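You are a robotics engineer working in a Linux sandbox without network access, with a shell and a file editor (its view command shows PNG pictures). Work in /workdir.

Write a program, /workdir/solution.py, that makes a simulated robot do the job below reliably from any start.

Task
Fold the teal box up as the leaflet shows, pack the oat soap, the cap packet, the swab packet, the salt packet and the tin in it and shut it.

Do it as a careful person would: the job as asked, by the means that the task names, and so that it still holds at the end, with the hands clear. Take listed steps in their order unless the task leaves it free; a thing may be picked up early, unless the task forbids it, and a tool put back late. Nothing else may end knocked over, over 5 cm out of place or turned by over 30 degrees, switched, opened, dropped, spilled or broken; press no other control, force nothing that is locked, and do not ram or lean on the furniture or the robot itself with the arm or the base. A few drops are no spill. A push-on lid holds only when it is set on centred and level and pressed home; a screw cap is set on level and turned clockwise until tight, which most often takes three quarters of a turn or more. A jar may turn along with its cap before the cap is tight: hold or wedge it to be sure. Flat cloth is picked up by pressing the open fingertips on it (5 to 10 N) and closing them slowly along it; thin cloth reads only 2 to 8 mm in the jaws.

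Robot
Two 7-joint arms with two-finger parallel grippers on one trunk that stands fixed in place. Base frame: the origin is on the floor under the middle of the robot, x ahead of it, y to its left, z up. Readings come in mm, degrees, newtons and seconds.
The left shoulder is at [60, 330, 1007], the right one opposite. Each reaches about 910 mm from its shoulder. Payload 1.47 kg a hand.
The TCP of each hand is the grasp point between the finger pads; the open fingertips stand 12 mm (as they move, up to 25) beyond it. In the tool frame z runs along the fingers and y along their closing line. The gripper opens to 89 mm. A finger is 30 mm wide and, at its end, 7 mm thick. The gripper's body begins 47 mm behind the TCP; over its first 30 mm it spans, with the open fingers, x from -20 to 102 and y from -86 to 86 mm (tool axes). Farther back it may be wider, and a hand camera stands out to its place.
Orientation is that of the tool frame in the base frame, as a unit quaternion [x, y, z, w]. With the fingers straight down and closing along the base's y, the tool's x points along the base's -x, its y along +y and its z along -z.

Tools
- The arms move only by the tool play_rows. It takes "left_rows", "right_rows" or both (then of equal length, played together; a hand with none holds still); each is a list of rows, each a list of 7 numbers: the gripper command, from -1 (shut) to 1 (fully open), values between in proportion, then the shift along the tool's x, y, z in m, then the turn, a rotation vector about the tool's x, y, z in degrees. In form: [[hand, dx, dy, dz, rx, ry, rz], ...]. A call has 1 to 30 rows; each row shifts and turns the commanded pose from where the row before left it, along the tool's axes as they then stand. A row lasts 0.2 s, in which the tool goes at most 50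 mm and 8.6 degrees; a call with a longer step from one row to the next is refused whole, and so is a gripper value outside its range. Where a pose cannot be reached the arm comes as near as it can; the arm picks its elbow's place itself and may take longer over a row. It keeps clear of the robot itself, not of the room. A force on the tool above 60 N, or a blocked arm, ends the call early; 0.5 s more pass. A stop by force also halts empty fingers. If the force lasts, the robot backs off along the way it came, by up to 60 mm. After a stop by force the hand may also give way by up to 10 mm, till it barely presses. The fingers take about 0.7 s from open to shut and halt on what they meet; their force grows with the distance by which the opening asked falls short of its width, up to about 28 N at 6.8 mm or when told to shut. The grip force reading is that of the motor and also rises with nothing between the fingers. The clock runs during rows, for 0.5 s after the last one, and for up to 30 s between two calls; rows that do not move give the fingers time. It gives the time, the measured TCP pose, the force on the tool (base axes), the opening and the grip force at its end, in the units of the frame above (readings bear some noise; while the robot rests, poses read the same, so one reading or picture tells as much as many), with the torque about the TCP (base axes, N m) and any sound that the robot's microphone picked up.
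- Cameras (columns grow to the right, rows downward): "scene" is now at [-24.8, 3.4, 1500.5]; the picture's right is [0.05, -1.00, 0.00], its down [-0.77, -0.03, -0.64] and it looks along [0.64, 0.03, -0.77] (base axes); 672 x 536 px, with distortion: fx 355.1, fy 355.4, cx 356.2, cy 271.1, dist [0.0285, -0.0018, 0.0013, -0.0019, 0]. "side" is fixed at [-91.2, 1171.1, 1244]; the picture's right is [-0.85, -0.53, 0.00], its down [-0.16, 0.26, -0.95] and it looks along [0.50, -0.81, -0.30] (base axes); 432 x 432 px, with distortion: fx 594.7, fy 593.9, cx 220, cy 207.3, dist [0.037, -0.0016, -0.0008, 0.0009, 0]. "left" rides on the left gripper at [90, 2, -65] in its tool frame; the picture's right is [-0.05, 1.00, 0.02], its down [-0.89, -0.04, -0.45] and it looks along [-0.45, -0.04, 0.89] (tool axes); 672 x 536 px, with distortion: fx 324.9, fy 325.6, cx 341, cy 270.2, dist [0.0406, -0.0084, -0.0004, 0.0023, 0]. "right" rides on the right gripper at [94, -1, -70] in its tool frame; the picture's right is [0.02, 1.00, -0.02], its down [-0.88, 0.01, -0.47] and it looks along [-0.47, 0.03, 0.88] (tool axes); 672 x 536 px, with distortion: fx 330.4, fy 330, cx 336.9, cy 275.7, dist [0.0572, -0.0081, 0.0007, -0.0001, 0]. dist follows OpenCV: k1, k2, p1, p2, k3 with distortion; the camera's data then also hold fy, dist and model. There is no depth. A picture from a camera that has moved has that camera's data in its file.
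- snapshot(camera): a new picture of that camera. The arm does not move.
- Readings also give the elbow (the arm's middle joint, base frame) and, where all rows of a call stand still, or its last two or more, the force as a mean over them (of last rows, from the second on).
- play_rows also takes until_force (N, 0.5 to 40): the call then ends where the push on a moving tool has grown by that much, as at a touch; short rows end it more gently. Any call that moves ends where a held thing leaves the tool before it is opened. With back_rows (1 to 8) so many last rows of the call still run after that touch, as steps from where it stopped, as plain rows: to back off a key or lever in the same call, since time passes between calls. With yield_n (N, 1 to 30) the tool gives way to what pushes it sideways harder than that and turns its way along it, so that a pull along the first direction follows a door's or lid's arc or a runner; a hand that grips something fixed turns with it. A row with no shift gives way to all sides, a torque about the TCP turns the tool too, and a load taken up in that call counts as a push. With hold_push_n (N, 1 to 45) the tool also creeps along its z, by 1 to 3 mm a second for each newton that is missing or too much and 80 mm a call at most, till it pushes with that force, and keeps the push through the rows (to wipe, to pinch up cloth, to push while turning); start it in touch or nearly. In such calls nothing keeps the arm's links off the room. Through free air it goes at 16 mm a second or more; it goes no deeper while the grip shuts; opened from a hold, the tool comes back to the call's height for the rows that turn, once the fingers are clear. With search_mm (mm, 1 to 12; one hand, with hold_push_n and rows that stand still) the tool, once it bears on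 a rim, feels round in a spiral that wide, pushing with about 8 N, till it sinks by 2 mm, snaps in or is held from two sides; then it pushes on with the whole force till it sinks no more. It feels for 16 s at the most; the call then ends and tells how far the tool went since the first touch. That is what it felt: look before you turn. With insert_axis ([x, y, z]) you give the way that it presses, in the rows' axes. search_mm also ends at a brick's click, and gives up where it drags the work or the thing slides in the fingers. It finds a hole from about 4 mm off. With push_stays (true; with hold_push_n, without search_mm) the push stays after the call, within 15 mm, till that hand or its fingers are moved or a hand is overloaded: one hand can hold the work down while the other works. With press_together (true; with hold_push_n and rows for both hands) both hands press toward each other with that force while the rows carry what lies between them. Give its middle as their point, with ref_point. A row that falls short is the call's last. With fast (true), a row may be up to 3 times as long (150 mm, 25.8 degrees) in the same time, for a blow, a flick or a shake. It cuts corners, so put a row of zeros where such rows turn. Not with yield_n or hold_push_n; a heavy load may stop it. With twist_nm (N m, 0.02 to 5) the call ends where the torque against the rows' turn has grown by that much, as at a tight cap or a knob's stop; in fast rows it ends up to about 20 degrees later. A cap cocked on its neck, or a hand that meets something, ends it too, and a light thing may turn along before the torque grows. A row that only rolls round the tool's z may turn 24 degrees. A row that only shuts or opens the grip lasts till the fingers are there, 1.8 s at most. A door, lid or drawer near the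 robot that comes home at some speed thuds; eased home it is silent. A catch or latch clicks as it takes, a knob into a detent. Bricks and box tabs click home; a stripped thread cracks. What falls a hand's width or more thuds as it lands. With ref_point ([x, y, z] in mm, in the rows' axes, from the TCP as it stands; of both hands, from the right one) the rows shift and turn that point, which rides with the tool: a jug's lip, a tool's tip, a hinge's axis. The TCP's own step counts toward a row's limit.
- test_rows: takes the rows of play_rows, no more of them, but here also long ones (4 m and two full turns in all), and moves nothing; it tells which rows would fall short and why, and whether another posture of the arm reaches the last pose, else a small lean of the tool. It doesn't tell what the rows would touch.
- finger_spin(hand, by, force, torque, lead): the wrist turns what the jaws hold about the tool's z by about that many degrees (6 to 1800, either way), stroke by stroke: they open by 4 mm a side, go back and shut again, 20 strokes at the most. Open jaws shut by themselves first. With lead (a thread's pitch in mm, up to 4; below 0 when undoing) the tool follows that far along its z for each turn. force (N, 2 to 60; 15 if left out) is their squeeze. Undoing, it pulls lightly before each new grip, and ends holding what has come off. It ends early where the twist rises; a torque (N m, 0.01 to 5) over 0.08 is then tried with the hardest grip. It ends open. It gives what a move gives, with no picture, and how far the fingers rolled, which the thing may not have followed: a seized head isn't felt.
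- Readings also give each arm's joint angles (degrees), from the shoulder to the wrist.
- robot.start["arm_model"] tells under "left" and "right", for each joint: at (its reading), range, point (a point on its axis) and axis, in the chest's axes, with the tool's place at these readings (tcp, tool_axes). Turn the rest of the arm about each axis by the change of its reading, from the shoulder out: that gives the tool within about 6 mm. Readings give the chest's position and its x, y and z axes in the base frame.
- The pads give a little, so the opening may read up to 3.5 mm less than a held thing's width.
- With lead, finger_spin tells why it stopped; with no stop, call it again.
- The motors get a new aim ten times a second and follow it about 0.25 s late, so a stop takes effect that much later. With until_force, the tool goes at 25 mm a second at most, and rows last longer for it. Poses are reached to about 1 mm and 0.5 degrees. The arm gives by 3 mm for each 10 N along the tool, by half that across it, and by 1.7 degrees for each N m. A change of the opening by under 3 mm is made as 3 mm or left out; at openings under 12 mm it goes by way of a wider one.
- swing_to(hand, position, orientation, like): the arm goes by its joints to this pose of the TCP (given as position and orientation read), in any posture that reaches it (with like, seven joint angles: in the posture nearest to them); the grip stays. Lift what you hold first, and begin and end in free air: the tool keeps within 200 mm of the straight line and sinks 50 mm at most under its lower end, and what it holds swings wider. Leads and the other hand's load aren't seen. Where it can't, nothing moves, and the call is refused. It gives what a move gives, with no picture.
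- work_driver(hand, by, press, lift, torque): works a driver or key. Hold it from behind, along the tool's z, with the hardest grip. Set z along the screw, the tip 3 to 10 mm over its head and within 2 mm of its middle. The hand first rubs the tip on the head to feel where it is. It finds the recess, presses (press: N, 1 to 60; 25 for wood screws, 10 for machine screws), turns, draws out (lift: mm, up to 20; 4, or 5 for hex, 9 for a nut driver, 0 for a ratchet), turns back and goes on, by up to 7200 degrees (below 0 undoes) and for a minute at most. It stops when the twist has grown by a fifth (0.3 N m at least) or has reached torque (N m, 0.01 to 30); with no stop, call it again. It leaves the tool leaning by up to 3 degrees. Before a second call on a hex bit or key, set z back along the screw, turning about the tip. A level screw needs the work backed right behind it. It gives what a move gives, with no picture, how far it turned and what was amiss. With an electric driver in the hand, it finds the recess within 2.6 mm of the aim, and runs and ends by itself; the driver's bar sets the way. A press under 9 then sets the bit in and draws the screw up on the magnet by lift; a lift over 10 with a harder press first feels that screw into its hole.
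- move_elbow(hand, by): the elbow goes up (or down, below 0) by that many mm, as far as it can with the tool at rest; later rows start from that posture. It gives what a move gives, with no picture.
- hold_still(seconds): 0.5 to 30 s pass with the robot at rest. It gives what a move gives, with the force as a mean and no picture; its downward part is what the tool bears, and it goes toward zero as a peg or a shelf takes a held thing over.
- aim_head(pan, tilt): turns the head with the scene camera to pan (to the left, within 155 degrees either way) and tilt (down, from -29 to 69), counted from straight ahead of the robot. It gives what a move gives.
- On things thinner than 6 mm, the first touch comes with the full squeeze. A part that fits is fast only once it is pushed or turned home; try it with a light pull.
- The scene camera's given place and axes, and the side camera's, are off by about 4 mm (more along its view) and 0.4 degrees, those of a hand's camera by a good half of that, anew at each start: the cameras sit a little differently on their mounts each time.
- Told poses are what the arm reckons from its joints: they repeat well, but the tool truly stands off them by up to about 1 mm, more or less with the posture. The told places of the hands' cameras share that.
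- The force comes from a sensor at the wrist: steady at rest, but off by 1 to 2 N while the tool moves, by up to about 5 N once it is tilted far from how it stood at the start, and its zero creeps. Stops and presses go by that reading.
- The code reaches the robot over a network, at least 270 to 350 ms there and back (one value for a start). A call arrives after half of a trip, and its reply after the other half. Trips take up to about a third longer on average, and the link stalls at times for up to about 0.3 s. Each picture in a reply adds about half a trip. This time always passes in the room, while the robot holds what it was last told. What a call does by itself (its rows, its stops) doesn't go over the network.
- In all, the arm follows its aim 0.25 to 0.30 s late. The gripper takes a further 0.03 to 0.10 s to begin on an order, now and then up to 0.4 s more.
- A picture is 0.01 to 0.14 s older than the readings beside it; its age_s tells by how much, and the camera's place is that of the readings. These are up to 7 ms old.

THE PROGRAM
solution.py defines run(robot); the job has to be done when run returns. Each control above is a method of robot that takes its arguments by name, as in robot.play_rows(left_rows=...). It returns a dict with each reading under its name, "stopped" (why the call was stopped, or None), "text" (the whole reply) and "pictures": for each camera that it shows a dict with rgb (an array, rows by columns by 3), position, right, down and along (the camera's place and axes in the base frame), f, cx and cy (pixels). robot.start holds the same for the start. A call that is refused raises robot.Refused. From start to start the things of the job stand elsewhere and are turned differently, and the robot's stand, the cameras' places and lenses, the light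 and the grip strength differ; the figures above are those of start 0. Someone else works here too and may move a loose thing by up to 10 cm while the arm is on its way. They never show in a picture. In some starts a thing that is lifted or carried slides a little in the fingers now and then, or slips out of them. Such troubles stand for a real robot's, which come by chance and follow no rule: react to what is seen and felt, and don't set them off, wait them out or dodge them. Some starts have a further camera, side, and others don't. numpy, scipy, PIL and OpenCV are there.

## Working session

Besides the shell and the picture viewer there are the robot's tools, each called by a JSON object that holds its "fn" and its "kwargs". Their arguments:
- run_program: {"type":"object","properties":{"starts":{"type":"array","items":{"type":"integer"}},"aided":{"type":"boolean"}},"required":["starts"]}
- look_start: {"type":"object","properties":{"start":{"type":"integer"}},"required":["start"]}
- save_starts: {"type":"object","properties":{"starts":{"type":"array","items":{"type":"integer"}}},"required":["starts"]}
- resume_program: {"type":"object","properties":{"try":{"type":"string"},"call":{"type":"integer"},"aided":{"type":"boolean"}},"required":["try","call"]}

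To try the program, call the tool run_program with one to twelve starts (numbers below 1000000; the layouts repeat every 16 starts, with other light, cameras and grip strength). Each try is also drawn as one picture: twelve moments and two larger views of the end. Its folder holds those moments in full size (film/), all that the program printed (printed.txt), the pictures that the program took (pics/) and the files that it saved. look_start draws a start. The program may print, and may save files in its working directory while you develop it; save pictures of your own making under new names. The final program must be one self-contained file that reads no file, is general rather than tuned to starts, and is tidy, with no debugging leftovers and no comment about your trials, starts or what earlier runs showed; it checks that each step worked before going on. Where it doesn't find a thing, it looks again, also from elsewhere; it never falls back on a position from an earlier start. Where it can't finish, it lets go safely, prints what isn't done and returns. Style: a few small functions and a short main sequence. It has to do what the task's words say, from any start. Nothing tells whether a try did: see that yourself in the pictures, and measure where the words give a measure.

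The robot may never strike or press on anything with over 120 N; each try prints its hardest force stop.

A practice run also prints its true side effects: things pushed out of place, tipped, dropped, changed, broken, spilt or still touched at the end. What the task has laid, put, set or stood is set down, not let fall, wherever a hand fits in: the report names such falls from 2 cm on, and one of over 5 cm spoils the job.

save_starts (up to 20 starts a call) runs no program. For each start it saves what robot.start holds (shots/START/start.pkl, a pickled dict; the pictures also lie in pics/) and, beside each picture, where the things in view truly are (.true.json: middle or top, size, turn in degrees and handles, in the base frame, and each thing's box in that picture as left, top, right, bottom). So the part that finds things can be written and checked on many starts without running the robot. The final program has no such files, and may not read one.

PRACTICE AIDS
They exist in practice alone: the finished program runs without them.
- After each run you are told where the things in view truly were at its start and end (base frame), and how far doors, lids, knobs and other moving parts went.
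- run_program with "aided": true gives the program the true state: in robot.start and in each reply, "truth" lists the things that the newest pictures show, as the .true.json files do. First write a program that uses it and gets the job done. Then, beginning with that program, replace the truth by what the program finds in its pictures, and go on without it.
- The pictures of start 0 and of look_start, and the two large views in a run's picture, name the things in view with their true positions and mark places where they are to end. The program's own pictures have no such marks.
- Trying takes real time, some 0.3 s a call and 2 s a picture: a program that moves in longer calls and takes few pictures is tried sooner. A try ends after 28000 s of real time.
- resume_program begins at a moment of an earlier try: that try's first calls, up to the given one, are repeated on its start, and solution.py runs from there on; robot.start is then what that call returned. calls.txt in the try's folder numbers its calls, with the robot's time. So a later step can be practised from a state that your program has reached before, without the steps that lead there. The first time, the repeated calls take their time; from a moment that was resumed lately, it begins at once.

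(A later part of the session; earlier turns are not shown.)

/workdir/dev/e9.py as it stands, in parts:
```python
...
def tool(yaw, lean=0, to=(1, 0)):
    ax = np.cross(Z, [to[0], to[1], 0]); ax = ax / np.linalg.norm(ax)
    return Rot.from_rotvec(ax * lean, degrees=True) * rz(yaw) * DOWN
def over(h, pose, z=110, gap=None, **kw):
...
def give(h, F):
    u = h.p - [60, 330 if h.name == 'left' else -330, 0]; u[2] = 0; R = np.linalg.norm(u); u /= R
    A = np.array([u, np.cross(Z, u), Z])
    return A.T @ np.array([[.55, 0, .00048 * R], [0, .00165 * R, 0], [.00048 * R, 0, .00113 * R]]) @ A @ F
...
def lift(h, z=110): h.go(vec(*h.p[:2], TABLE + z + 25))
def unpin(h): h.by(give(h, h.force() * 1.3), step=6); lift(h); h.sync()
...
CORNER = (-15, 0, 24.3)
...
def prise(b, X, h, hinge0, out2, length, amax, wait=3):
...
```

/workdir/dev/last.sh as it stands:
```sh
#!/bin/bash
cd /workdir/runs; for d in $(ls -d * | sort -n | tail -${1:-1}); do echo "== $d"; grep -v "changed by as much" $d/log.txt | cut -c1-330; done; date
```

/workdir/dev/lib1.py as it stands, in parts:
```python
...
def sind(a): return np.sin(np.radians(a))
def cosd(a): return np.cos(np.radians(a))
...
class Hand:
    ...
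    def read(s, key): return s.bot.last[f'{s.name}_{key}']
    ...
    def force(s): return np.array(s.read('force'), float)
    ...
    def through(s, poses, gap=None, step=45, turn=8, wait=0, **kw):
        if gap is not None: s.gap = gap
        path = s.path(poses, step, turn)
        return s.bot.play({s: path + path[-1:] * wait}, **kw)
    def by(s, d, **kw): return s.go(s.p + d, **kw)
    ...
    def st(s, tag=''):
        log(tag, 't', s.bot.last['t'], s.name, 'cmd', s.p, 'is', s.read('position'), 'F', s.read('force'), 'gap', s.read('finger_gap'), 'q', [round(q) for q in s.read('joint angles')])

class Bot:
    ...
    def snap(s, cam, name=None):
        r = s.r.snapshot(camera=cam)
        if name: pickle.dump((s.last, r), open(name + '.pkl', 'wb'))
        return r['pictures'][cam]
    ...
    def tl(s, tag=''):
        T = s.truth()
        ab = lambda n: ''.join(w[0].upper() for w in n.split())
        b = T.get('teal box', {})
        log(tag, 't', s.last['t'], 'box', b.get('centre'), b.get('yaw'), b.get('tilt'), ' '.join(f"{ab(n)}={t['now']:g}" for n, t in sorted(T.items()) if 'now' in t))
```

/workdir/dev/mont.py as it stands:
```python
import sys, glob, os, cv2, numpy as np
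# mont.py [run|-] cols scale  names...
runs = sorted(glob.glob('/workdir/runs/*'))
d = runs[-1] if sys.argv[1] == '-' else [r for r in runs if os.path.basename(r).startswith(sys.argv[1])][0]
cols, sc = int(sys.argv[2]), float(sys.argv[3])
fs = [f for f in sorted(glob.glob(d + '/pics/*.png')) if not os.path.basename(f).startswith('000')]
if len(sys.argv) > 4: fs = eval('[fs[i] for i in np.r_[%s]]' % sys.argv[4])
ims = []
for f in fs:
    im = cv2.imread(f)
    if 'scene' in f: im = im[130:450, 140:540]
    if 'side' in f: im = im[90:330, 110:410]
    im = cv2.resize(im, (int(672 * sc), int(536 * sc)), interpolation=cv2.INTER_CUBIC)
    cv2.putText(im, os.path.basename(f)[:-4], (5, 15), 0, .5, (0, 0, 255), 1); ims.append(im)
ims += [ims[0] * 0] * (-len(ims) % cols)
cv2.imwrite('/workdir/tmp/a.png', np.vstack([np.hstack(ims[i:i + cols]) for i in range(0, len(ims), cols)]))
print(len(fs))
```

{"fn": "resume_program", "kwargs": {"try": "044_start12", "call": 168, "aided": true}}

```text
start 12: the program ran to its end; ended at 524 s after 43 calls; force stops 0; side effects: guest box is still touched; picture: runs/047_start12/film.png
truly, at the start (base frame, mm): teal box middle [436.0, -2.0, 747.0], turned 2.0 degrees; oat soap middle [665.0, -271.0, 756.0], turned 60.0 degrees; teal box inside top [436.0, -1.0, 748.0], turned 2.0 degrees; cap packet middle [547.0, 392.0, 755.0], turned 48.0 degrees; swab packet middle [532.0, -316.0, 755.0], turned 29.0 degrees; salt packet middle [751.0, -38.0, 755.0], turned 144.0 degrees; tin middle [474.0, 375.0, 755.0], turned 161.0 degrees; teal box inner wall middle [440.0, -175.0, 747.0], turned to -0.0 degrees (shut 90.0, open 0.0); teal box right front ear middle [549.0, -113.0, 747.0], turned to -0.0 degrees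 (shut 90.0, open 0.0); teal box wall top middle [440.0, -146.0, 747.0], turned to -0.0 degrees (shut 90.0, open 0.0); teal box front wall middle [439.0, -116.0, 747.0], turned to -0.0 degrees (shut 90.0, open 0.0); teal box lid middle [430.0, 222.0, 747.0], turned to 0.0 degrees (shut 90.0, open 0.0); teal box back wall middle [433.0, 112.0, 747.0], turned to -0.0 degrees (shut 90.0, open 0.0); teal box left lid wing middle [328.0, 224.0, 747.0], turned to 0.0 degrees (shut 90.0, open 0.0); teal box right lid wing middle [531.0, 229.0, 747.0], turned to 0.0 degrees (shut 90.0, open 0.0); teal box right side middle [546.0, 1.0, 747.0], turned to -0.0 degrees (shut 90.0, open 0.0)
truly, at the end (base frame, mm): teal box middle [488.0, -120.0, 747.0], turned 0.0 degrees; oat soap middle [665.0, -271.0, 756.0], turned 60.0 degrees; teal box inside top [488.0, -119.0, 748.0], turned 0.0 degrees; cap packet middle [547.0, 392.0, 755.0], turned 48.0 degrees; swab packet middle [532.0, -316.0, 755.0], turned 29.0 degrees; salt packet middle [751.0, -38.0, 755.0], turned 144.0 degrees; tin middle [474.0, 375.0, 755.0], turned 161.0 degrees; teal box inner wall middle [488.0, -202.0, 774.0], turned to 88.4 degrees (shut 90.0, open 0.0); teal box front wall middle [488.0, -207.0, 774.0], turned to 89.5 degrees (shut 90.0, open 0.0); teal box wall top middle [488.0, -205.0, 801.0], turned to 90.8 degrees (shut 90.0, open 0.0); teal box left side middle [404.0, -120.0, 774.0], turned to 89.3 degrees (shut 90.0, open 0.0); teal box right side middle [572.0, -120.0, 774.0], turned to 89.3 degrees (shut 90.0, open 0.0); teal box left back ear middle [433.0, -36.0, 774.0], turned to 92.1 degrees (shut 90.0, open 0.0); teal box right back ear middle [543.0, -37.0, 774.0], turned to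 92.8 degrees (shut 90.0, open 0.0); teal box back wall middle [488.0, -6.0, 752.0], turned to 12.2 degrees (shut 90.0, open 0.0); teal box lid flap middle [488.0, 86.0, 910.0], turned to 96.4 degrees (shut 90.0, open 0.0)
truly, parts that move: teal box inner wall turns from 90 (shut) to 0 (open) degrees: -0 at the start, -0 to 88.4 on the way, 88.4 at the end; teal box right front ear turns from 90 (shut) to 0 (open) degrees: -0 at the start, -0 to -0 on the way, -0 at the end; teal box wall top turns from 90 (shut) to 0 (open) degrees: -0 at the start, -0 to 90.8 on the way, 90.8 at the end; teal box front wall turns from 90 (shut) to 0 (open) degrees: -0 at the start, -0 to 89.5 on the way, 89.5 at the end; teal box lid turns from 90 (shut) to 0 (open) degrees: 0 at the start, 0 to 103.8 on the way, 46.4 at the end; teal box back wall turns from 90 (shut) to 0 (open) degrees: -0 at the start, -0 to 39.9 on the way, 12.2 at the end; teal box left lid wing turns from 90 (shut) to 0 (open) degrees: 0 at the start, 0 to 166 on the way, 97.5 at the end; teal box right lid wing turns from 90 (shut) to 0 (open) degrees: 0 at the start, 0 to 105.9 on the way, 96.2 at the end
```

```bash
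cd /workdir && dev/last.sh | sed 's/ [LR][BF]E=[0-9.]*//g; s/FW=.* LS=/LS=/'; python3 dev/mont.py - 2 1
```

```text
== 047_start12
 t 425.3 left cmd [488.  396.2 881.3] is [489.0, 395.7, 881.4] F [0.3, 0.0, -0.2] gap 0.0 q [37, 0, -46, 132, 0, 48, 172]
 t 425.3 right cmd [486.6 146.3 775. ] is [486.6, 146.3, 775.0] F [-0.2, -0.7, 24.3] gap 0.0 q [-96, -51, 130, 100, 86, 51, 79]
  engage [-2.4  0.2 -1.1] [-1.2 -0.7  2.6]
  engage [-1.9  0.5 -1.3] [-11.2  -0.1   5.5]
70 t 437.4 left cmd [376.7 156.5 812.1] is [376.0, 156.8, 812.8] F [-2.4, 0.3, 1.2] gap 0.0 q [-59, -43, 87, 144, 56, 59, 167]
 t 437.4 box [488.0, -85.0, 747.0] 0.0 0 BW=-0 IW=88.4 LLW=69.4 LS=89.4 L=0 LF=96.2 RLW=96.2 WT=90.8
let go t 439.9 box [488.0, -85.0, 747.0] 0.0 0 BW=-0 IW=88.4 LLW=33.8 LS=89.4 L=0 LF=96.2 RLW=96.2 WT=90.8
max t 451.4 left cmd [425.7 197.2 779.1] is [425.4, 196.6, 780.6] F [0.9, -0.5, 1.9] gap 0.0 q [-80, -40, 101, 139, 55, 51, 160]
 t 451.4 box [488.0, -85.0, 747.0] 0.0 0 BW=-0 IW=88.4 LLW=166 LS=89.4 L=0 LF=96.2 RLW=96.2 WT=90.8
rest t 455.7 box [488.0, -85.0, 747.0] 0.0 0 BW=-0 IW=88.4 LLW=97.5 LS=89.4 L=0 LF=96.2 RLW=96.2 WT=90.8
 t 475.5 left cmd [488.  206.5 767.2] is [488.4, 205.1, 769.9] F [-2.3, 0.1, 7.1] gap 0.0 q [-110, -27, 127, 132, 37, 37, 80]
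 t 475.5 box [488.0, -119.0, 747.0] 0.0 0 BW=-0 IW=88.4 LLW=97.5 LS=89.4 L=0 LF=96.2 RLW=96.2 WT=90.8
 t 480.2 box [488.0, -119.0, 747.0] 0.0 0 BW=-0 IW=88.4 LLW=97.5 LS=89.4 L=0 LF=96.2 RLW=96.2 WT=90.8
=== done wings 480.2
pin t 486.2 right cmd [ 481.1 -157.9  761.8] is [486.2, -157.8, 775.0] F [-0.9, -0.4, 27.2] gap 0.0 q [-104, -34, 118, 130, 71, 52, 54]
  engage [-1.   0.1 -1.1] [-0.2  3.3  2.6]
  engage [-1.   0.2 -1.1] [0.6 9.9 5.7]
70 t 496.1 left cmd [486.4 111.6 915.2] is [486.9, 112.9, 919.1] F [0.6, 3.3, 5.8] gap 0.0 q [-86, -16, 110, 118, 14, 59, 107]
 t 496.1 box [488.0, -120.0, 747.0] 0.0 0 BW=-0 IW=88.4 LLW=97.5 LS=89.3 L=62.4 LF=97.1 RLW=96.2 WT=90.8
let go t 500.4 box [488.0, -120.0, 747.0] 0.0 0 BW=-0 IW=88.4 LLW=97.5 LS=89.3 L=17.5 LF=96.5 RLW=96.1 WT=90.8
(5, 205, 28) t 504.1 left cmd [488.  197.1 779.3] is [487.2, 196.2, 780.8] F [0.1, 0.0, -0.2] gap 0.0 q [-132, -21, 139, 132, 63, 48, 48]
 t 504.1 box [488.0, -120.0, 747.0] 0.0 0 BW=-0 IW=88.4 LLW=97.5 LS=89.3 L=17.5 LF=96.5 RLW=96.1 WT=90.8
(22, 180, 40) t 506.8 left cmd [488.  162.2 823.4] is [487.1, 162.6, 823.8] F [0.3, 0.6, -0.2] gap 0.0 q [-135, -16, 140, 132, 68, 56, 46]
 t 506.8 box [488.0, -120.0, 747.0] 0.0 0 BW=1 IW=88.4 LLW=97.5 LS=89.3 L=33.9 LF=96.5 RLW=96.1 WT=90.8
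(40, 150, 55) t 508.8 left cmd [488.  111.6 845.1] is [487.6, 112.5, 845.0] F [0.3, 0.0, -0.7] gap 0.0 q [-137, -19, 142, 130, 81, 68, 39]
 t 508.8 box [488.0, -120.0, 747.0] 0.0 0 BW=6.7 IW=88.4 LLW=97.5 LS=89.3 L=49.1 LF=96.5 RLW=96.1 WT=90.8
(55, 110, 60) t 510.6 left cmd [488.   59.8 836.3] is [487.0, 59.9, 837.1] F [0.6, 1.2, -0.3] gap 0.0 q [-137, -23, 147, 129, 90, 69, 36]
 t 510.6 box [488.0, -120.0, 747.0] 0.0 0 BW=9.3 IW=88.4 LLW=97.4 LS=89.3 L=73.7 LF=96.5 RLW=96.1 WT=90.8
(80, 100, 60) t 512.5 left cmd [488.   14.1 844.6] is [487.6, 15.0, 846.0] F [0.0, 2.2, 0.6] gap 0.0 q [-134, -23, 151, 127, 93, 65, 39]
 t 512.5 box [488.0, -120.0, 747.0] 0.0 0 BW=21.1 IW=88.4 LLW=101.3 LS=89.3 L=90.7 LF=96.4 RLW=100.5 WT=90.8
(108, 100, 50) t 514.4 left cmd [488.  -34.4 846.2] is [486.6, -33.8, 847.2] F [-0.1, 1.3, 0.2] gap 0.0 q [-122, -23, 147, 122, 89, 53, 52]
 t 514.4 box [488.0, -120.0, 747.0] 0.0 0 BW=39.9 IW=88.4 LLW=106.9 LS=89.3 L=103.8 LF=96.4 RLW=105.9 WT=90.8
(80, 100, 60) t 516.3 left cmd [488.   14.1 844.6] is [487.5, 14.4, 845.4] F [-0.2, 0.7, -0.2] gap 0.0 q [-131, -24, 147, 127, 94, 66, 39]
 t 516.3 box [488.0, -120.0, 747.0] 0.0 0 BW=21.6 IW=88.4 LLW=106 LS=89.3 L=90.5 LF=96.4 RLW=105.2 WT=90.8
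(40, 110, 60) t 519.1 left cmd [488.   81.  816.9] is [487.7, 80.7, 817.7] F [0.5, 0.3, -0.7] gap 0.0 q [-137, -27, 144, 129, 91, 73, 33]
 t 519.1 box [488.0, -120.0, 747.0] 0.0 0 BW=13.2 IW=88.4 LLW=97.5 LS=89.3 L=49.1 LF=96.4 RLW=96.2 WT=90.8
(30, 250, 30) t 521.0 left cmd [488.  209.8 885.5] is [487.8, 209.4, 886.7] F [0.5, 0.2, -0.1] gap 0.0 q [-125, -2, 129, 133, 42, 52, 65]
 t 521.0 box [488.0, -120.0, 747.0] 0.0 0 BW=12.2 IW=88.4 LLW=97.5 LS=89.3 L=46.4 LF=96.4 RLW=96.2 WT=90.8
=== done back 522.4
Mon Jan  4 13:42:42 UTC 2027
2
```

```bash
cd /workdir && grep "508.8" runs/047*/calls.txt; cat > dev/x2.py <<'EOF'
def back(b, X):
    L, R = b.L, b.R
    unpin(R)
    over(R, X.pose((0, -86, 56), tool(180, 40, (0, -1)), (0, 6.5, 24.3)))
    for i in range(2): R.by(-give(R, 15 * Z - R.force()), step=4, wait=1)
    def pose(a, r, lean): return X.pose((0, 86 + r * cosd(a), r * sind(a)), tool(270, lean, (0, 1)), CORNER)
    way = [(40, 150, 55), (65, 152, 55), (95, 154, 30), (120, 155, 15), (132, 154, 10)]
    for a, c in zip(way, way[1:]):
        L.through([pose(*f) for f in np.linspace(a, c, 8)[1:]]); L.st(str(c)); b.tl()
    b.snap('right')
    unpin(R); over(R, X.pose((0, -92, 20), tool(180, 45, (0, -1)), (0, -6.5, 24.3)))
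    def pose(a): return X.pose((0, 86 + 118 * cosd(a), 55 + 118 * sind(a)), tool(270), CORNER)
    for a in (155, 162, 168, 174, 180):
        L.through([pose(a)], step=5); L.st(str(a)); b.tl()
        if a in (162, 180): b.snap('right')
    for F in (5, 10, 20):
        L.by(-give(L, F * Z - L.force()), step=3, wait=3); L.st(); b.tl()
    unpin(L); b.tl(); lift(L, 200); b.tl(); b.snap('right'); b.tl()
STAGES = (back,)
EOF
cat dev/lib1.py dev/e9.py dev/x2.py > solution.py
```

```text
202 508.8 s play_rows
```

{"fn": "resume_program", "kwargs": {"try": "047_start12", "call": 202, "aided": true}}

```text
start 12: the program ran to its end; ended at 554 s after 27 calls; force stops 0; side effects: none; picture: runs/048_start12/film.png
truly, at the start (base frame, mm): teal box middle [436.0, -2.0, 747.0], turned 2.0 degrees; oat soap middle [665.0, -271.0, 756.0], turned 60.0 degrees; teal box inside top [436.0, -1.0, 748.0], turned 2.0 degrees; cap packet middle [547.0, 392.0, 755.0], turned 48.0 degrees; swab packet middle [532.0, -316.0, 755.0], turned 29.0 degrees; salt packet middle [751.0, -38.0, 755.0], turned 144.0 degrees; tin middle [474.0, 375.0, 755.0], turned 161.0 degrees; teal box inner wall middle [440.0, -175.0, 747.0], turned to -0.0 degrees (shut 90.0, open 0.0); teal box right front ear middle [549.0, -113.0, 747.0], turned to -0.0 degrees (shut 90.0, open 0.0); teal box wall top middle [440.0, -146.0, 747.0], turned to -0.0 degrees (shut 90.0, open 0.0); teal box front wall middle [439.0, -116.0, 747.0], turned to -0.0 degrees (shut 90.0, open 0.0); teal box lid middle [430.0, 222.0, 747.0], turned to 0.0 degrees (shut 90.0, open 0.0); teal box back wall middle [433.0, 112.0, 747.0], turned to -0.0 degrees (shut 90.0, open 0.0); teal box left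 lid wing middle [328.0, 224.0, 747.0], turned to 0.0 degrees (shut 90.0, open 0.0); teal box right lid wing middle [531.0, 229.0, 747.0], turned to 0.0 degrees (shut 90.0, open 0.0); teal box right side middle [546.0, 1.0, 747.0], turned to -0.0 degrees (shut 90.0, open 0.0)
truly, at the end (base frame, mm): teal box middle [501.0, -405.0, 747.0], turned 4.0 degrees; oat soap middle [665.0, -271.0, 756.0], turned 60.0 degrees; teal box inside top [501.0, -404.0, 748.0], turned 4.0 degrees; cap packet middle [547.0, 392.0, 755.0], turned 48.0 degrees; salt packet middle [751.0, -38.0, 755.0], turned 144.0 degrees; tin middle [474.0, 375.0, 755.0], turned 161.0 degrees; teal box lid middle [487.0, -183.0, 766.0], turned to 14.7 degrees (shut 90.0, open 0.0); teal box back wall middle [494.0, -291.0, 747.0], turned to -1.9 degrees (shut 90.0, open 0.0); teal box left lid wing middle [410.0, -189.0, 787.0], turned to 97.4 degrees (shut 90.0, open 0.0); teal box right lid wing middle [565.0, -179.0, 787.0], turned to 96.1 degrees (shut 90.0, open 0.0); teal box left back ear middle [439.0, -316.0, 775.0], turned to 74.0 degrees (shut 90.0, open 0.0); teal box lid flap middle [482.0, -107.0, 807.0], turned to 90.9 degrees (shut 90.0, open 0.0); teal box left side middle [418.0, -410.0, 774.0], turned to 89.3 degrees (shut 90.0, open 0.0); teal box inner wall middle [506.0, -487.0, 774.0], turned to 88.4 degrees (shut 90.0, open 0.0)
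truly, parts that move: teal box inner wall turns from 90 (shut) to 0 (open) degrees: -0 at the start, -0 to 88.4 on the way, 88.4 at the end; teal box right front ear turns from 90 (shut) to 0 (open) degrees: -0 at the start, -0 to -0 on the way, -0 at the end; teal box wall top turns from 90 (shut) to 0 (open) degrees: -0 at the start, -0 to 90.8 on the way, 90.8 at the end; teal box front wall turns from 90 (shut) to 0 (open) degrees: -0 at the start, -0 to -0 on the way, -0 at the end; teal box lid turns from 90 (shut) to 0 (open) degrees: 0 at the start, 0 to 62.4 on the way, 14.7 at the end; teal box back wall turns from 90 (shut) to 0 (open) degrees: -0 at the start, -1.9 to 6.7 on the way, -1.9 at the end; teal box left lid wing turns from 90 (shut) to 0 (open) degrees: 0 at the start, 0 to 166 on the way, 97.4 at the end; teal box right lid wing turns from 90 (shut) to 0 (open) degrees: 0 at the start, 0 to 96.2 on the way, 96.1 at the end
```

```bash
cd /workdir && dev/last.sh | sed 's/ [LR][BF]E=[0-9.]*//g; s/ gap .*//'; python3 dev/mont.py - 2 1
```

```text
== 048_start12
(65, 152, 55) t 521.3 left cmd [488.   59.9 886.4] is [488.2, 60.0, 886.4] F [0.3, 0.2, -0.6]
 t 521.3 box [487.0, -185.0, 763.0] 0.0 11 BW=3.5 IW=88.4 LLW=97.5 LS=89.3 L=36.3 LF=96.4 RLW=96.1 WT=90.8
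(95, 154, 30) t 523.7 left cmd [488.  -21.1 914. ] is [488.7, -21.8, 914.1] F [0.0, 0.1, -0.5]
 t 523.7 box [496.0, -261.0, 767.0] 2.0 13 BW=3.5 IW=88.4 LLW=97.5 LS=89.3 L=37.4 LF=96.4 RLW=96.1 WT=90.8
(120, 155, 15) t 526.8 left cmd [488.  -89.5 900.8] is [488.0, -89.7, 901.6] F [-0.1, 0.0, -0.2]
 t 526.8 box [499.0, -342.0, 761.0] 3.0 9 BW=3.6 IW=88.4 LLW=97.5 LS=89.3 L=39.9 LF=96.4 RLW=96.1 WT=90.8
(132, 154, 10) t 529.1 left cmd [ 488.  -116.9  882.8] is [488.3, -117.1, 883.2] F [0.1, 0.3, 0.0]
 t 529.1 box [499.0, -361.0, 749.0] 3.0 1 BW=6 IW=88.4 LLW=97.4 LS=89.3 L=50.1 LF=96.4 RLW=96.1 WT=90.8
155 t 535.8 left cmd [ 488.  -124.7  876.2] is [488.2, -125.2, 876.6] F [0.3, 0.1, 0.0]
 t 535.8 box [501.0, -405.0, 747.0] 4.0 0 BW=-1.5 IW=88.4 LLW=97.4 LS=89.3 L=14.4 LF=96.4 RLW=96.1 WT=90.8
162 t 537.3 left cmd [ 488.  -130.   862.8] is [488.5, -131.0, 863.3] F [0.1, -0.3, 0.0]
 t 537.3 box [501.0, -405.0, 747.0] 4.0 0 BW=-1.5 IW=88.4 LLW=97.4 LS=89.3 L=14.4 LF=96.4 RLW=96.1 WT=90.8
168 t 539.3 left cmd [ 488.  -133.2  850.8] is [488.6, -134.6, 851.5] F [0.2, -0.3, -0.3]
 t 539.3 box [501.0, -405.0, 747.0] 4.0 0 BW=-1.5 IW=88.4 LLW=97.4 LS=89.3 L=14.4 LF=96.4 RLW=96.1 WT=90.8
174 t 540.8 left cmd [ 488.  -135.2  838.6] is [488.0, -135.5, 838.6] F [0.0, -0.3, 0.0]
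 t 540.8 box [501.0, -405.0, 747.0] 4.0 0 BW=-1.5 IW=88.4 LLW=97.4 LS=89.3 L=14.4 LF=96.4 RLW=96.1 WT=90.8
180 t 542.3 left cmd [ 488.  -135.8  826.3] is [488.1, -136.6, 826.1] F [-0.1, -0.3, -0.1]
 t 542.3 box [501.0, -405.0, 747.0] 4.0 0 BW=-1.5 IW=88.4 LLW=97.4 LS=89.3 L=14.4 LF=96.4 RLW=96.1 WT=90.8
 t 544.6 left cmd [ 486.8 -134.9  822.7] is [487.3, -135.5, 823.2] F [-0.2, -0.3, -0.1]
 t 544.6 box [501.0, -405.0, 747.0] 4.0 0 BW=-1.5 IW=88.4 LLW=97.4 LS=89.3 L=14.4 LF=96.4 RLW=96.1 WT=90.8
 t 546.7 left cmd [ 484.5 -132.9  815.5] is [484.6, -133.8, 816.1] F [0.4, -0.4, -0.2]
 t 546.7 box [501.0, -405.0, 747.0] 4.0 0 BW=-1.5 IW=88.4 LLW=97.4 LS=89.3 L=14.4 LF=96 RLW=96.1 WT=90.8
 t 549.4 left cmd [ 480.6 -128.7  801.4] is [481.2, -129.2, 801.5] F [0.2, -0.4, 0.0]
 t 549.4 box [501.0, -405.0, 747.0] 4.0 0 BW=-1.9 IW=88.4 LLW=97.4 LS=89.3 L=12.5 LF=94.1 RLW=96.1 WT=90.8
 t 551.7 box [501.0, -405.0, 747.0] 4.0 0 BW=-1.9 IW=88.4 LLW=97.4 LS=89.3 L=14.7 LF=90.9 RLW=96.1 WT=90.8
 t 553.2 box [501.0, -405.0, 747.0] 4.0 0 BW=-1.9 IW=88.4 LLW=97.4 LS=89.3 L=14.7 LF=90.9 RLW=96.1 WT=90.8
 t 553.2 box [501.0, -405.0, 747.0] 4.0 0 BW=-1.9 IW=88.4 LLW=97.4 LS=89.3 L=14.7 LF=90.9 RLW=96.1 WT=90.8
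=== done back 553.2
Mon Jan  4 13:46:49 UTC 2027
4
```

View /workdir/tmp/a.png

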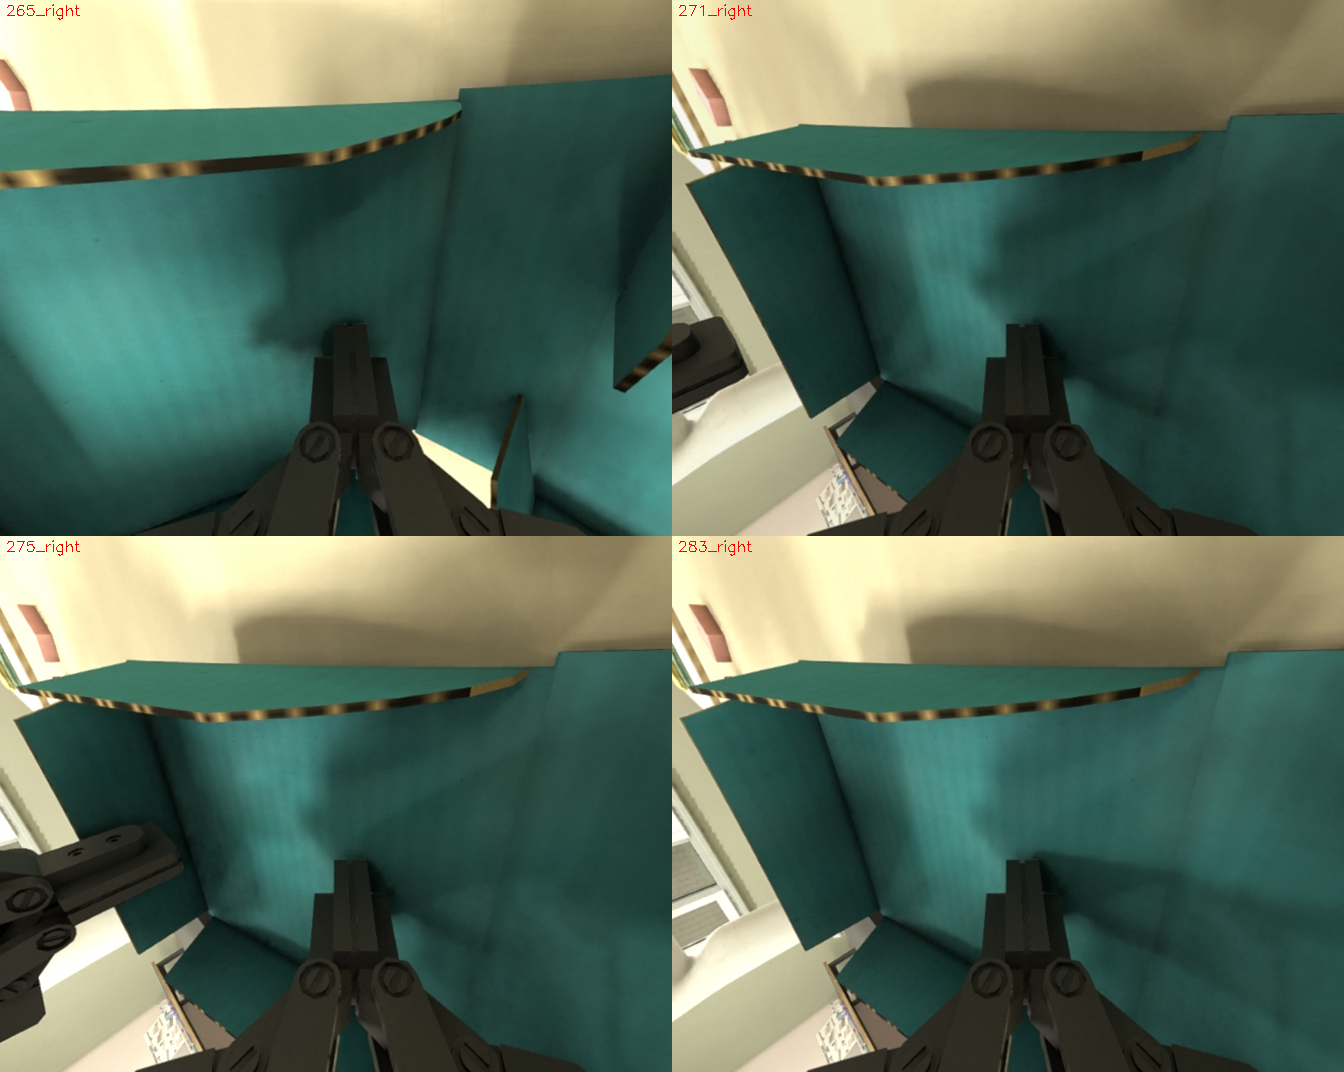

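```bash
cd /workdir && grep "480.2" runs/047*/calls.txt; python3 - <<'EOF'
s=open('dev/x2.py').read()
s=s.replace("    unpin(R)\n    over(R, X.pose((0, -86, 56)","    over(R, X.pose((0, -84, 56)").replace("15 * Z","25 * Z")
s=s.replace("    way = [(40, 150, 55), ","    R.st(); prise(b, X, L, (0, 140.1), (0, 1), 167.7, 62); R.st()\n    L.through([pose(4.5, 238, 25)], step=8)\n    way = [(4.5, 238, 25), (5, 205, 28), (22, 180, 40), (40, 150, 55), ")
open('dev/x2.py','w').write(s)
EOF
cat dev/lib1.py dev/e9.py dev/x2.py > solution.py
```

```text
189 480.2 s play_rows
```

{"fn": "resume_program", "kwargs": {"try": "047_start12", "call": 189, "aided": true}}

```text
start 12: the program ran to its end; ended at 548 s after 35 calls; force stops 0; side effects: the hand isn't clear of guest buds; picture: runs/049_start12/film.png
truly, at the start (base frame, mm): teal box middle [436.0, -2.0, 747.0], turned 2.0 degrees; oat soap middle [665.0, -271.0, 756.0], turned 60.0 degrees; teal box inside top [436.0, -1.0, 748.0], turned 2.0 degrees; cap packet middle [547.0, 392.0, 755.0], turned 48.0 degrees; swab packet middle [532.0, -316.0, 755.0], turned 29.0 degrees; salt packet middle [751.0, -38.0, 755.0], turned 144.0 degrees; tin middle [474.0, 375.0, 755.0], turned 161.0 degrees; teal box inner wall middle [440.0, -175.0, 747.0], turned to -0.0 degrees (shut 90.0, open 0.0); teal box right front ear middle [549.0, -113.0, 747.0], turned to -0.0 degrees (shut 90.0, open 0.0); teal box wall top middle [440.0, -146.0, 747.0], turned to -0.0 degrees (shut 90.0, open 0.0); teal box front wall middle [439.0, -116.0, 747.0], turned to -0.0 degrees (shut 90.0, open 0.0); teal box lid middle [430.0, 222.0, 747.0], turned to 0.0 degrees (shut 90.0, open 0.0); teal box back wall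 middle [433.0, 112.0, 747.0], turned to -0.0 degrees (shut 90.0, open 0.0); teal box left lid wing middle [328.0, 224.0, 747.0], turned to 0.0 degrees (shut 90.0, open 0.0); teal box right lid wing middle [531.0, 229.0, 747.0], turned to 0.0 degrees (shut 90.0, open 0.0); teal box right side middle [546.0, 1.0, 747.0], turned to -0.0 degrees (shut 90.0, open 0.0)
truly, at the end (base frame, mm): teal box middle [482.0, -96.0, 747.0], turned 1.0 degrees; oat soap middle [665.0, -271.0, 756.0], turned 60.0 degrees; cap packet middle [547.0, 392.0, 755.0], turned 48.0 degrees; swab packet middle [532.0, -316.0, 755.0], turned 29.0 degrees; salt packet middle [751.0, -38.0, 755.0], turned 144.0 degrees; tin middle [474.0, 375.0, 755.0], turned 161.0 degrees; teal box front wall middle [483.0, -184.0, 774.0], turned to 88.2 degrees (shut 90.0, open 0.0); teal box wall top middle [483.0, -183.0, 803.0], turned to 37.0 degrees (shut 90.0, open 0.0); teal box right front ear middle [539.0, -181.0, 776.0], turned to 89.3 degrees (shut 90.0, open 0.0); teal box inner wall middle [482.0, -158.0, 793.0], turned to 80.5 degrees (shut 90.0, open 0.0); teal box lid flap middle [482.0, -132.0, 782.0], turned to 117.3 degrees (shut 90.0, open 0.0); teal box right side middle [568.0, -95.0, 774.0], turned to 84.4 degrees (shut 90.0, open 0.0); teal box left side middle [396.0, -97.0, 774.0], turned to 84.4 degrees (shut 90.0, open 0.0); teal box lid middle [481.0, -57.0, 796.0], turned to 124.9 degrees (shut 90.0, open 0.0); teal box right lid wing middle [552.0, -62.0, 777.0], turned to 116.7 degrees (shut 90.0, open 0.0); teal box left lid wing middle [411.0, -63.0, 777.0], turned to 117.0 degrees (shut 90.0, open 0.0)
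truly, parts that move: teal box inner wall turns from 90 (shut) to 0 (open) degrees: -0 at the start, -0 to 103 on the way, 80.5 at the end; teal box right front ear turns from 90 (shut) to 0 (open) degrees: -0 at the start, -0 to 90.1 on the way, 89.3 at the end; teal box wall top turns from 90 (shut) to 0 (open) degrees: -0 at the start, -0 to 96.1 on the way, 37 at the end; teal box front wall turns from 90 (shut) to 0 (open) degrees: -0 at the start, -0 to 90.5 on the way, 88.2 at the end; teal box lid turns from 90 (shut) to 0 (open) degrees: 0 at the start, 0 to 125.1 on the way, 124.9 at the end; teal box back wall turns from 90 (shut) to 0 (open) degrees: -0 at the start, -0.3 to 38.6 on the way, 35.9 at the end; teal box left lid wing turns from 90 (shut) to 0 (open) degrees: 0 at the start, 0 to 166 on the way, 117 at the end; teal box right lid wing turns from 90 (shut) to 0 (open) degrees: 0 at the start, 0 to 125.1 on the way, 116.7 at the end
```

```bash
cd /workdir && dev/last.sh | sed 's/ [LR][BF]E=[0-9.]*//g; s/ gap .*//'; python3 dev/mont.py - 2 .8
```

```text
== 049_start12
 t 487.4 right cmd [ 482.2 -213.5  809.9] is [486.8, -212.9, 821.1] F [1.0, 1.7, 22.8]
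  engage [-0.6  0.  -1.4] [-0.3  3.2  5.3]
  engage [-0.6 -0.1 -1.4] [ 0.  10.4  6.2]
70 t 497.4 left cmd [486.8 111.6 915.8] is [486.7, 112.6, 918.0] F [-1.3, 3.0, 4.5]
 t 497.4 box [487.0, -122.0, 747.0] 0.0 0 BW=-0 IW=84.8 LLW=97.5 LS=89.7 L=61.7 LF=97 RLW=96.2 WT=94.8
let go t 501.7 box [487.0, -122.0, 747.0] 0.0 0 BW=-0 IW=83.8 LLW=97.5 LS=89.8 L=17.2 LF=96.4 RLW=96.1 WT=95.9
 t 501.7 right cmd [ 482.2 -213.5  809.9] is [486.7, -215.1, 820.9] F [0.2, -1.1, 22.6]
(5, 205, 28) t 506.6 left cmd [488.  197.1 779.3] is [487.1, 198.8, 779.8] F [0.1, 0.3, -0.2]
 t 506.6 box [487.0, -122.0, 747.0] 0.0 0 BW=-0 IW=83.7 LLW=97.5 LS=89.8 L=17.2 LF=96.4 RLW=96.1 WT=96
(22, 180, 40) t 509.1 left cmd [488.  162.2 823.4] is [486.4, 163.3, 823.9] F [0.3, 0.3, -0.6]
 t 509.1 box [487.0, -122.0, 747.0] 0.0 0 BW=0.8 IW=83.7 LLW=97.5 LS=89.8 L=33.5 LF=96.4 RLW=96.1 WT=96.1
(40, 150, 55) t 512.1 left cmd [488.  111.6 845.1] is [487.5, 111.8, 845.8] F [0.3, 0.7, -0.4]
 t 512.1 box [487.0, -122.0, 747.0] 0.0 0 BW=7.2 IW=83.8 LLW=97.5 LS=89.8 L=47.8 LF=96.4 RLW=96.1 WT=96
(65, 152, 55) t 514.4 left cmd [488.   60.9 886.4] is [486.9, 61.5, 887.5] F [0.4, 0.7, -0.9]
 t 514.4 box [487.0, -122.0, 748.0] 0.0 1 BW=15.7 IW=84.5 LLW=97.4 LS=89.8 L=66.2 LF=96.4 RLW=96.1 WT=96
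(95, 154, 30) t 516.7 left cmd [488.  -20.1 914. ] is [487.2, -19.3, 914.5] F [0.1, 1.0, 0.0]
 t 516.7 box [487.0, -122.0, 747.0] 0.0 0 BW=27.5 IW=83.9 LLW=100.9 LS=89.8 L=86.6 LF=96.4 RLW=100.5 WT=95.9
(120, 155, 15) t 519.0 left cmd [488.  -88.5 900.8] is [486.8, -88.2, 901.7] F [0.6, 0.3, -0.1]
 t 519.0 box [487.0, -123.0, 747.0] 0.0 0 BW=38.6 IW=83.5 LLW=108.2 LS=89.8 L=100.4 LF=96.3 RLW=107.1 WT=95.8
(132, 154, 10) t 521.3 left cmd [ 488.  -115.9  882.8] is [486.4, -115.3, 884.0] F [0.3, 0.2, 0.5]
 t 521.3 box [487.0, -123.0, 747.0] 0.0 0 BW=35.9 IW=83.5 LLW=107.9 LS=89.8 L=113.8 LF=96.3 RLW=106.7 WT=95.8
155 t 528.6 left cmd [ 488.  -123.7  876.2] is [487.4, -123.3, 877.0] F [0.0, -0.2, 0.2]
 t 528.6 box [487.0, -122.0, 747.0] 0.0 0 FW=89.5 IW=83.6 LLW=106.7 LS=89.8 L=122.3 LF=96.3 RLW=105.5 RS=89.8 WT=95.6
162 t 530.1 left cmd [ 488.  -129.   862.8] is [487.5, -129.2, 864.7] F [-0.1, -0.5, 2.0]
 t 530.1 box [487.0, -118.0, 747.0] 0.0 0 FW=89.5 IW=83.6 LLW=107.2 LS=89.7 L=123.4 LF=96.3 RLW=107.1 RS=89.7 WT=95.6
168 t 532.0 left cmd [ 488.  -132.2  850.8] is [487.5, -133.7, 856.7] F [-2.2, -0.7, 8.3]
 t 532.0 box [487.0, -117.0, 747.0] 0.0 0 FW=89.5 IW=83.6 LLW=114.1 LS=89.5 L=124.4 LF=96.3 RLW=114 RS=89.5 WT=95.6
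174 t 533.5 left cmd [ 488.  -134.2  838.6] is [487.5, -136.8, 851.3] F [-5.1, 1.0, 17.3]
 t 533.5 box [487.0, -117.0, 747.0] 0.0 0 FW=89.5 IW=92.5 LLW=117.2 LS=88.7 L=124.9 LF=96.2 RLW=117.2 RS=88.7 WT=86.7
180 t 535.0 left cmd [ 488.  -134.8  826.3] is [488.0, -138.8, 847.9] F [-8.8, 3.9, 29.2]
 t 535.0 box [488.0, -118.0, 747.0] 0.0 0 FW=89.6 IW=101.9 LLW=120 LS=88.2 L=124.9 LF=96.2 RLW=119.9 RS=88.2 WT=77.2
 t 538.1 left cmd [ 486.7 -139.3  840.9] is [486.1, -139.2, 841.4] F [-0.1, -0.2, 0.3]
 t 538.1 box [486.0, -104.0, 747.0] 0.0 0 FW=87 IW=61.7 LLW=117.8 LS=84.7 L=124.7 LF=114 RLW=117.7 RS=84.7 WT=45
 t 540.2 left cmd [ 484.6 -137.3  834. ] is [484.1, -137.0, 834.3] F [-0.3, 0.1, 0.2]
 t 540.2 box [484.0, -98.0, 747.0] 0.0 0 FW=87.2 IW=67.8 LLW=116.6 LS=85.2 L=124.6 LF=116.4 RLW=116.5 RS=85.2 WT=45.4
 t 542.9 left cmd [ 480.4 -132.9  819.8] is [481.8, -136.8, 828.9] F [2.5, -3.0, 8.5]
 t 542.9 box [482.0, -96.0, 747.0] 1.0 0 FW=88.1 IW=78.1 LLW=116.7 LS=84.5 L=125.1 LF=117.3 RLW=116.4 RS=84.5 WT=39.3
 t 545.5 box [482.0, -96.0, 747.0] 1.0 0 FW=88.2 IW=80.5 LLW=117 LS=84.4 L=124.9 LF=117.3 RLW=116.7 RS=84.4 WT=37
 t 546.9 box [482.0, -96.0, 747.0] 1.0 0 FW=88.2 IW=80.5 LLW=117 LS=84.4 L=124.9 LF=117.3 RLW=116.7 RS=84.4 WT=37
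 t 546.9 box [482.0, -96.0, 747.0] 1.0 0 FW=88.2 IW=80.5 LLW=117 LS=84.4 L=124.9 LF=117.3 RLW=116.7 RS=84.4 WT=37
=== done back 546.9
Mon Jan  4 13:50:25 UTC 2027
4
```

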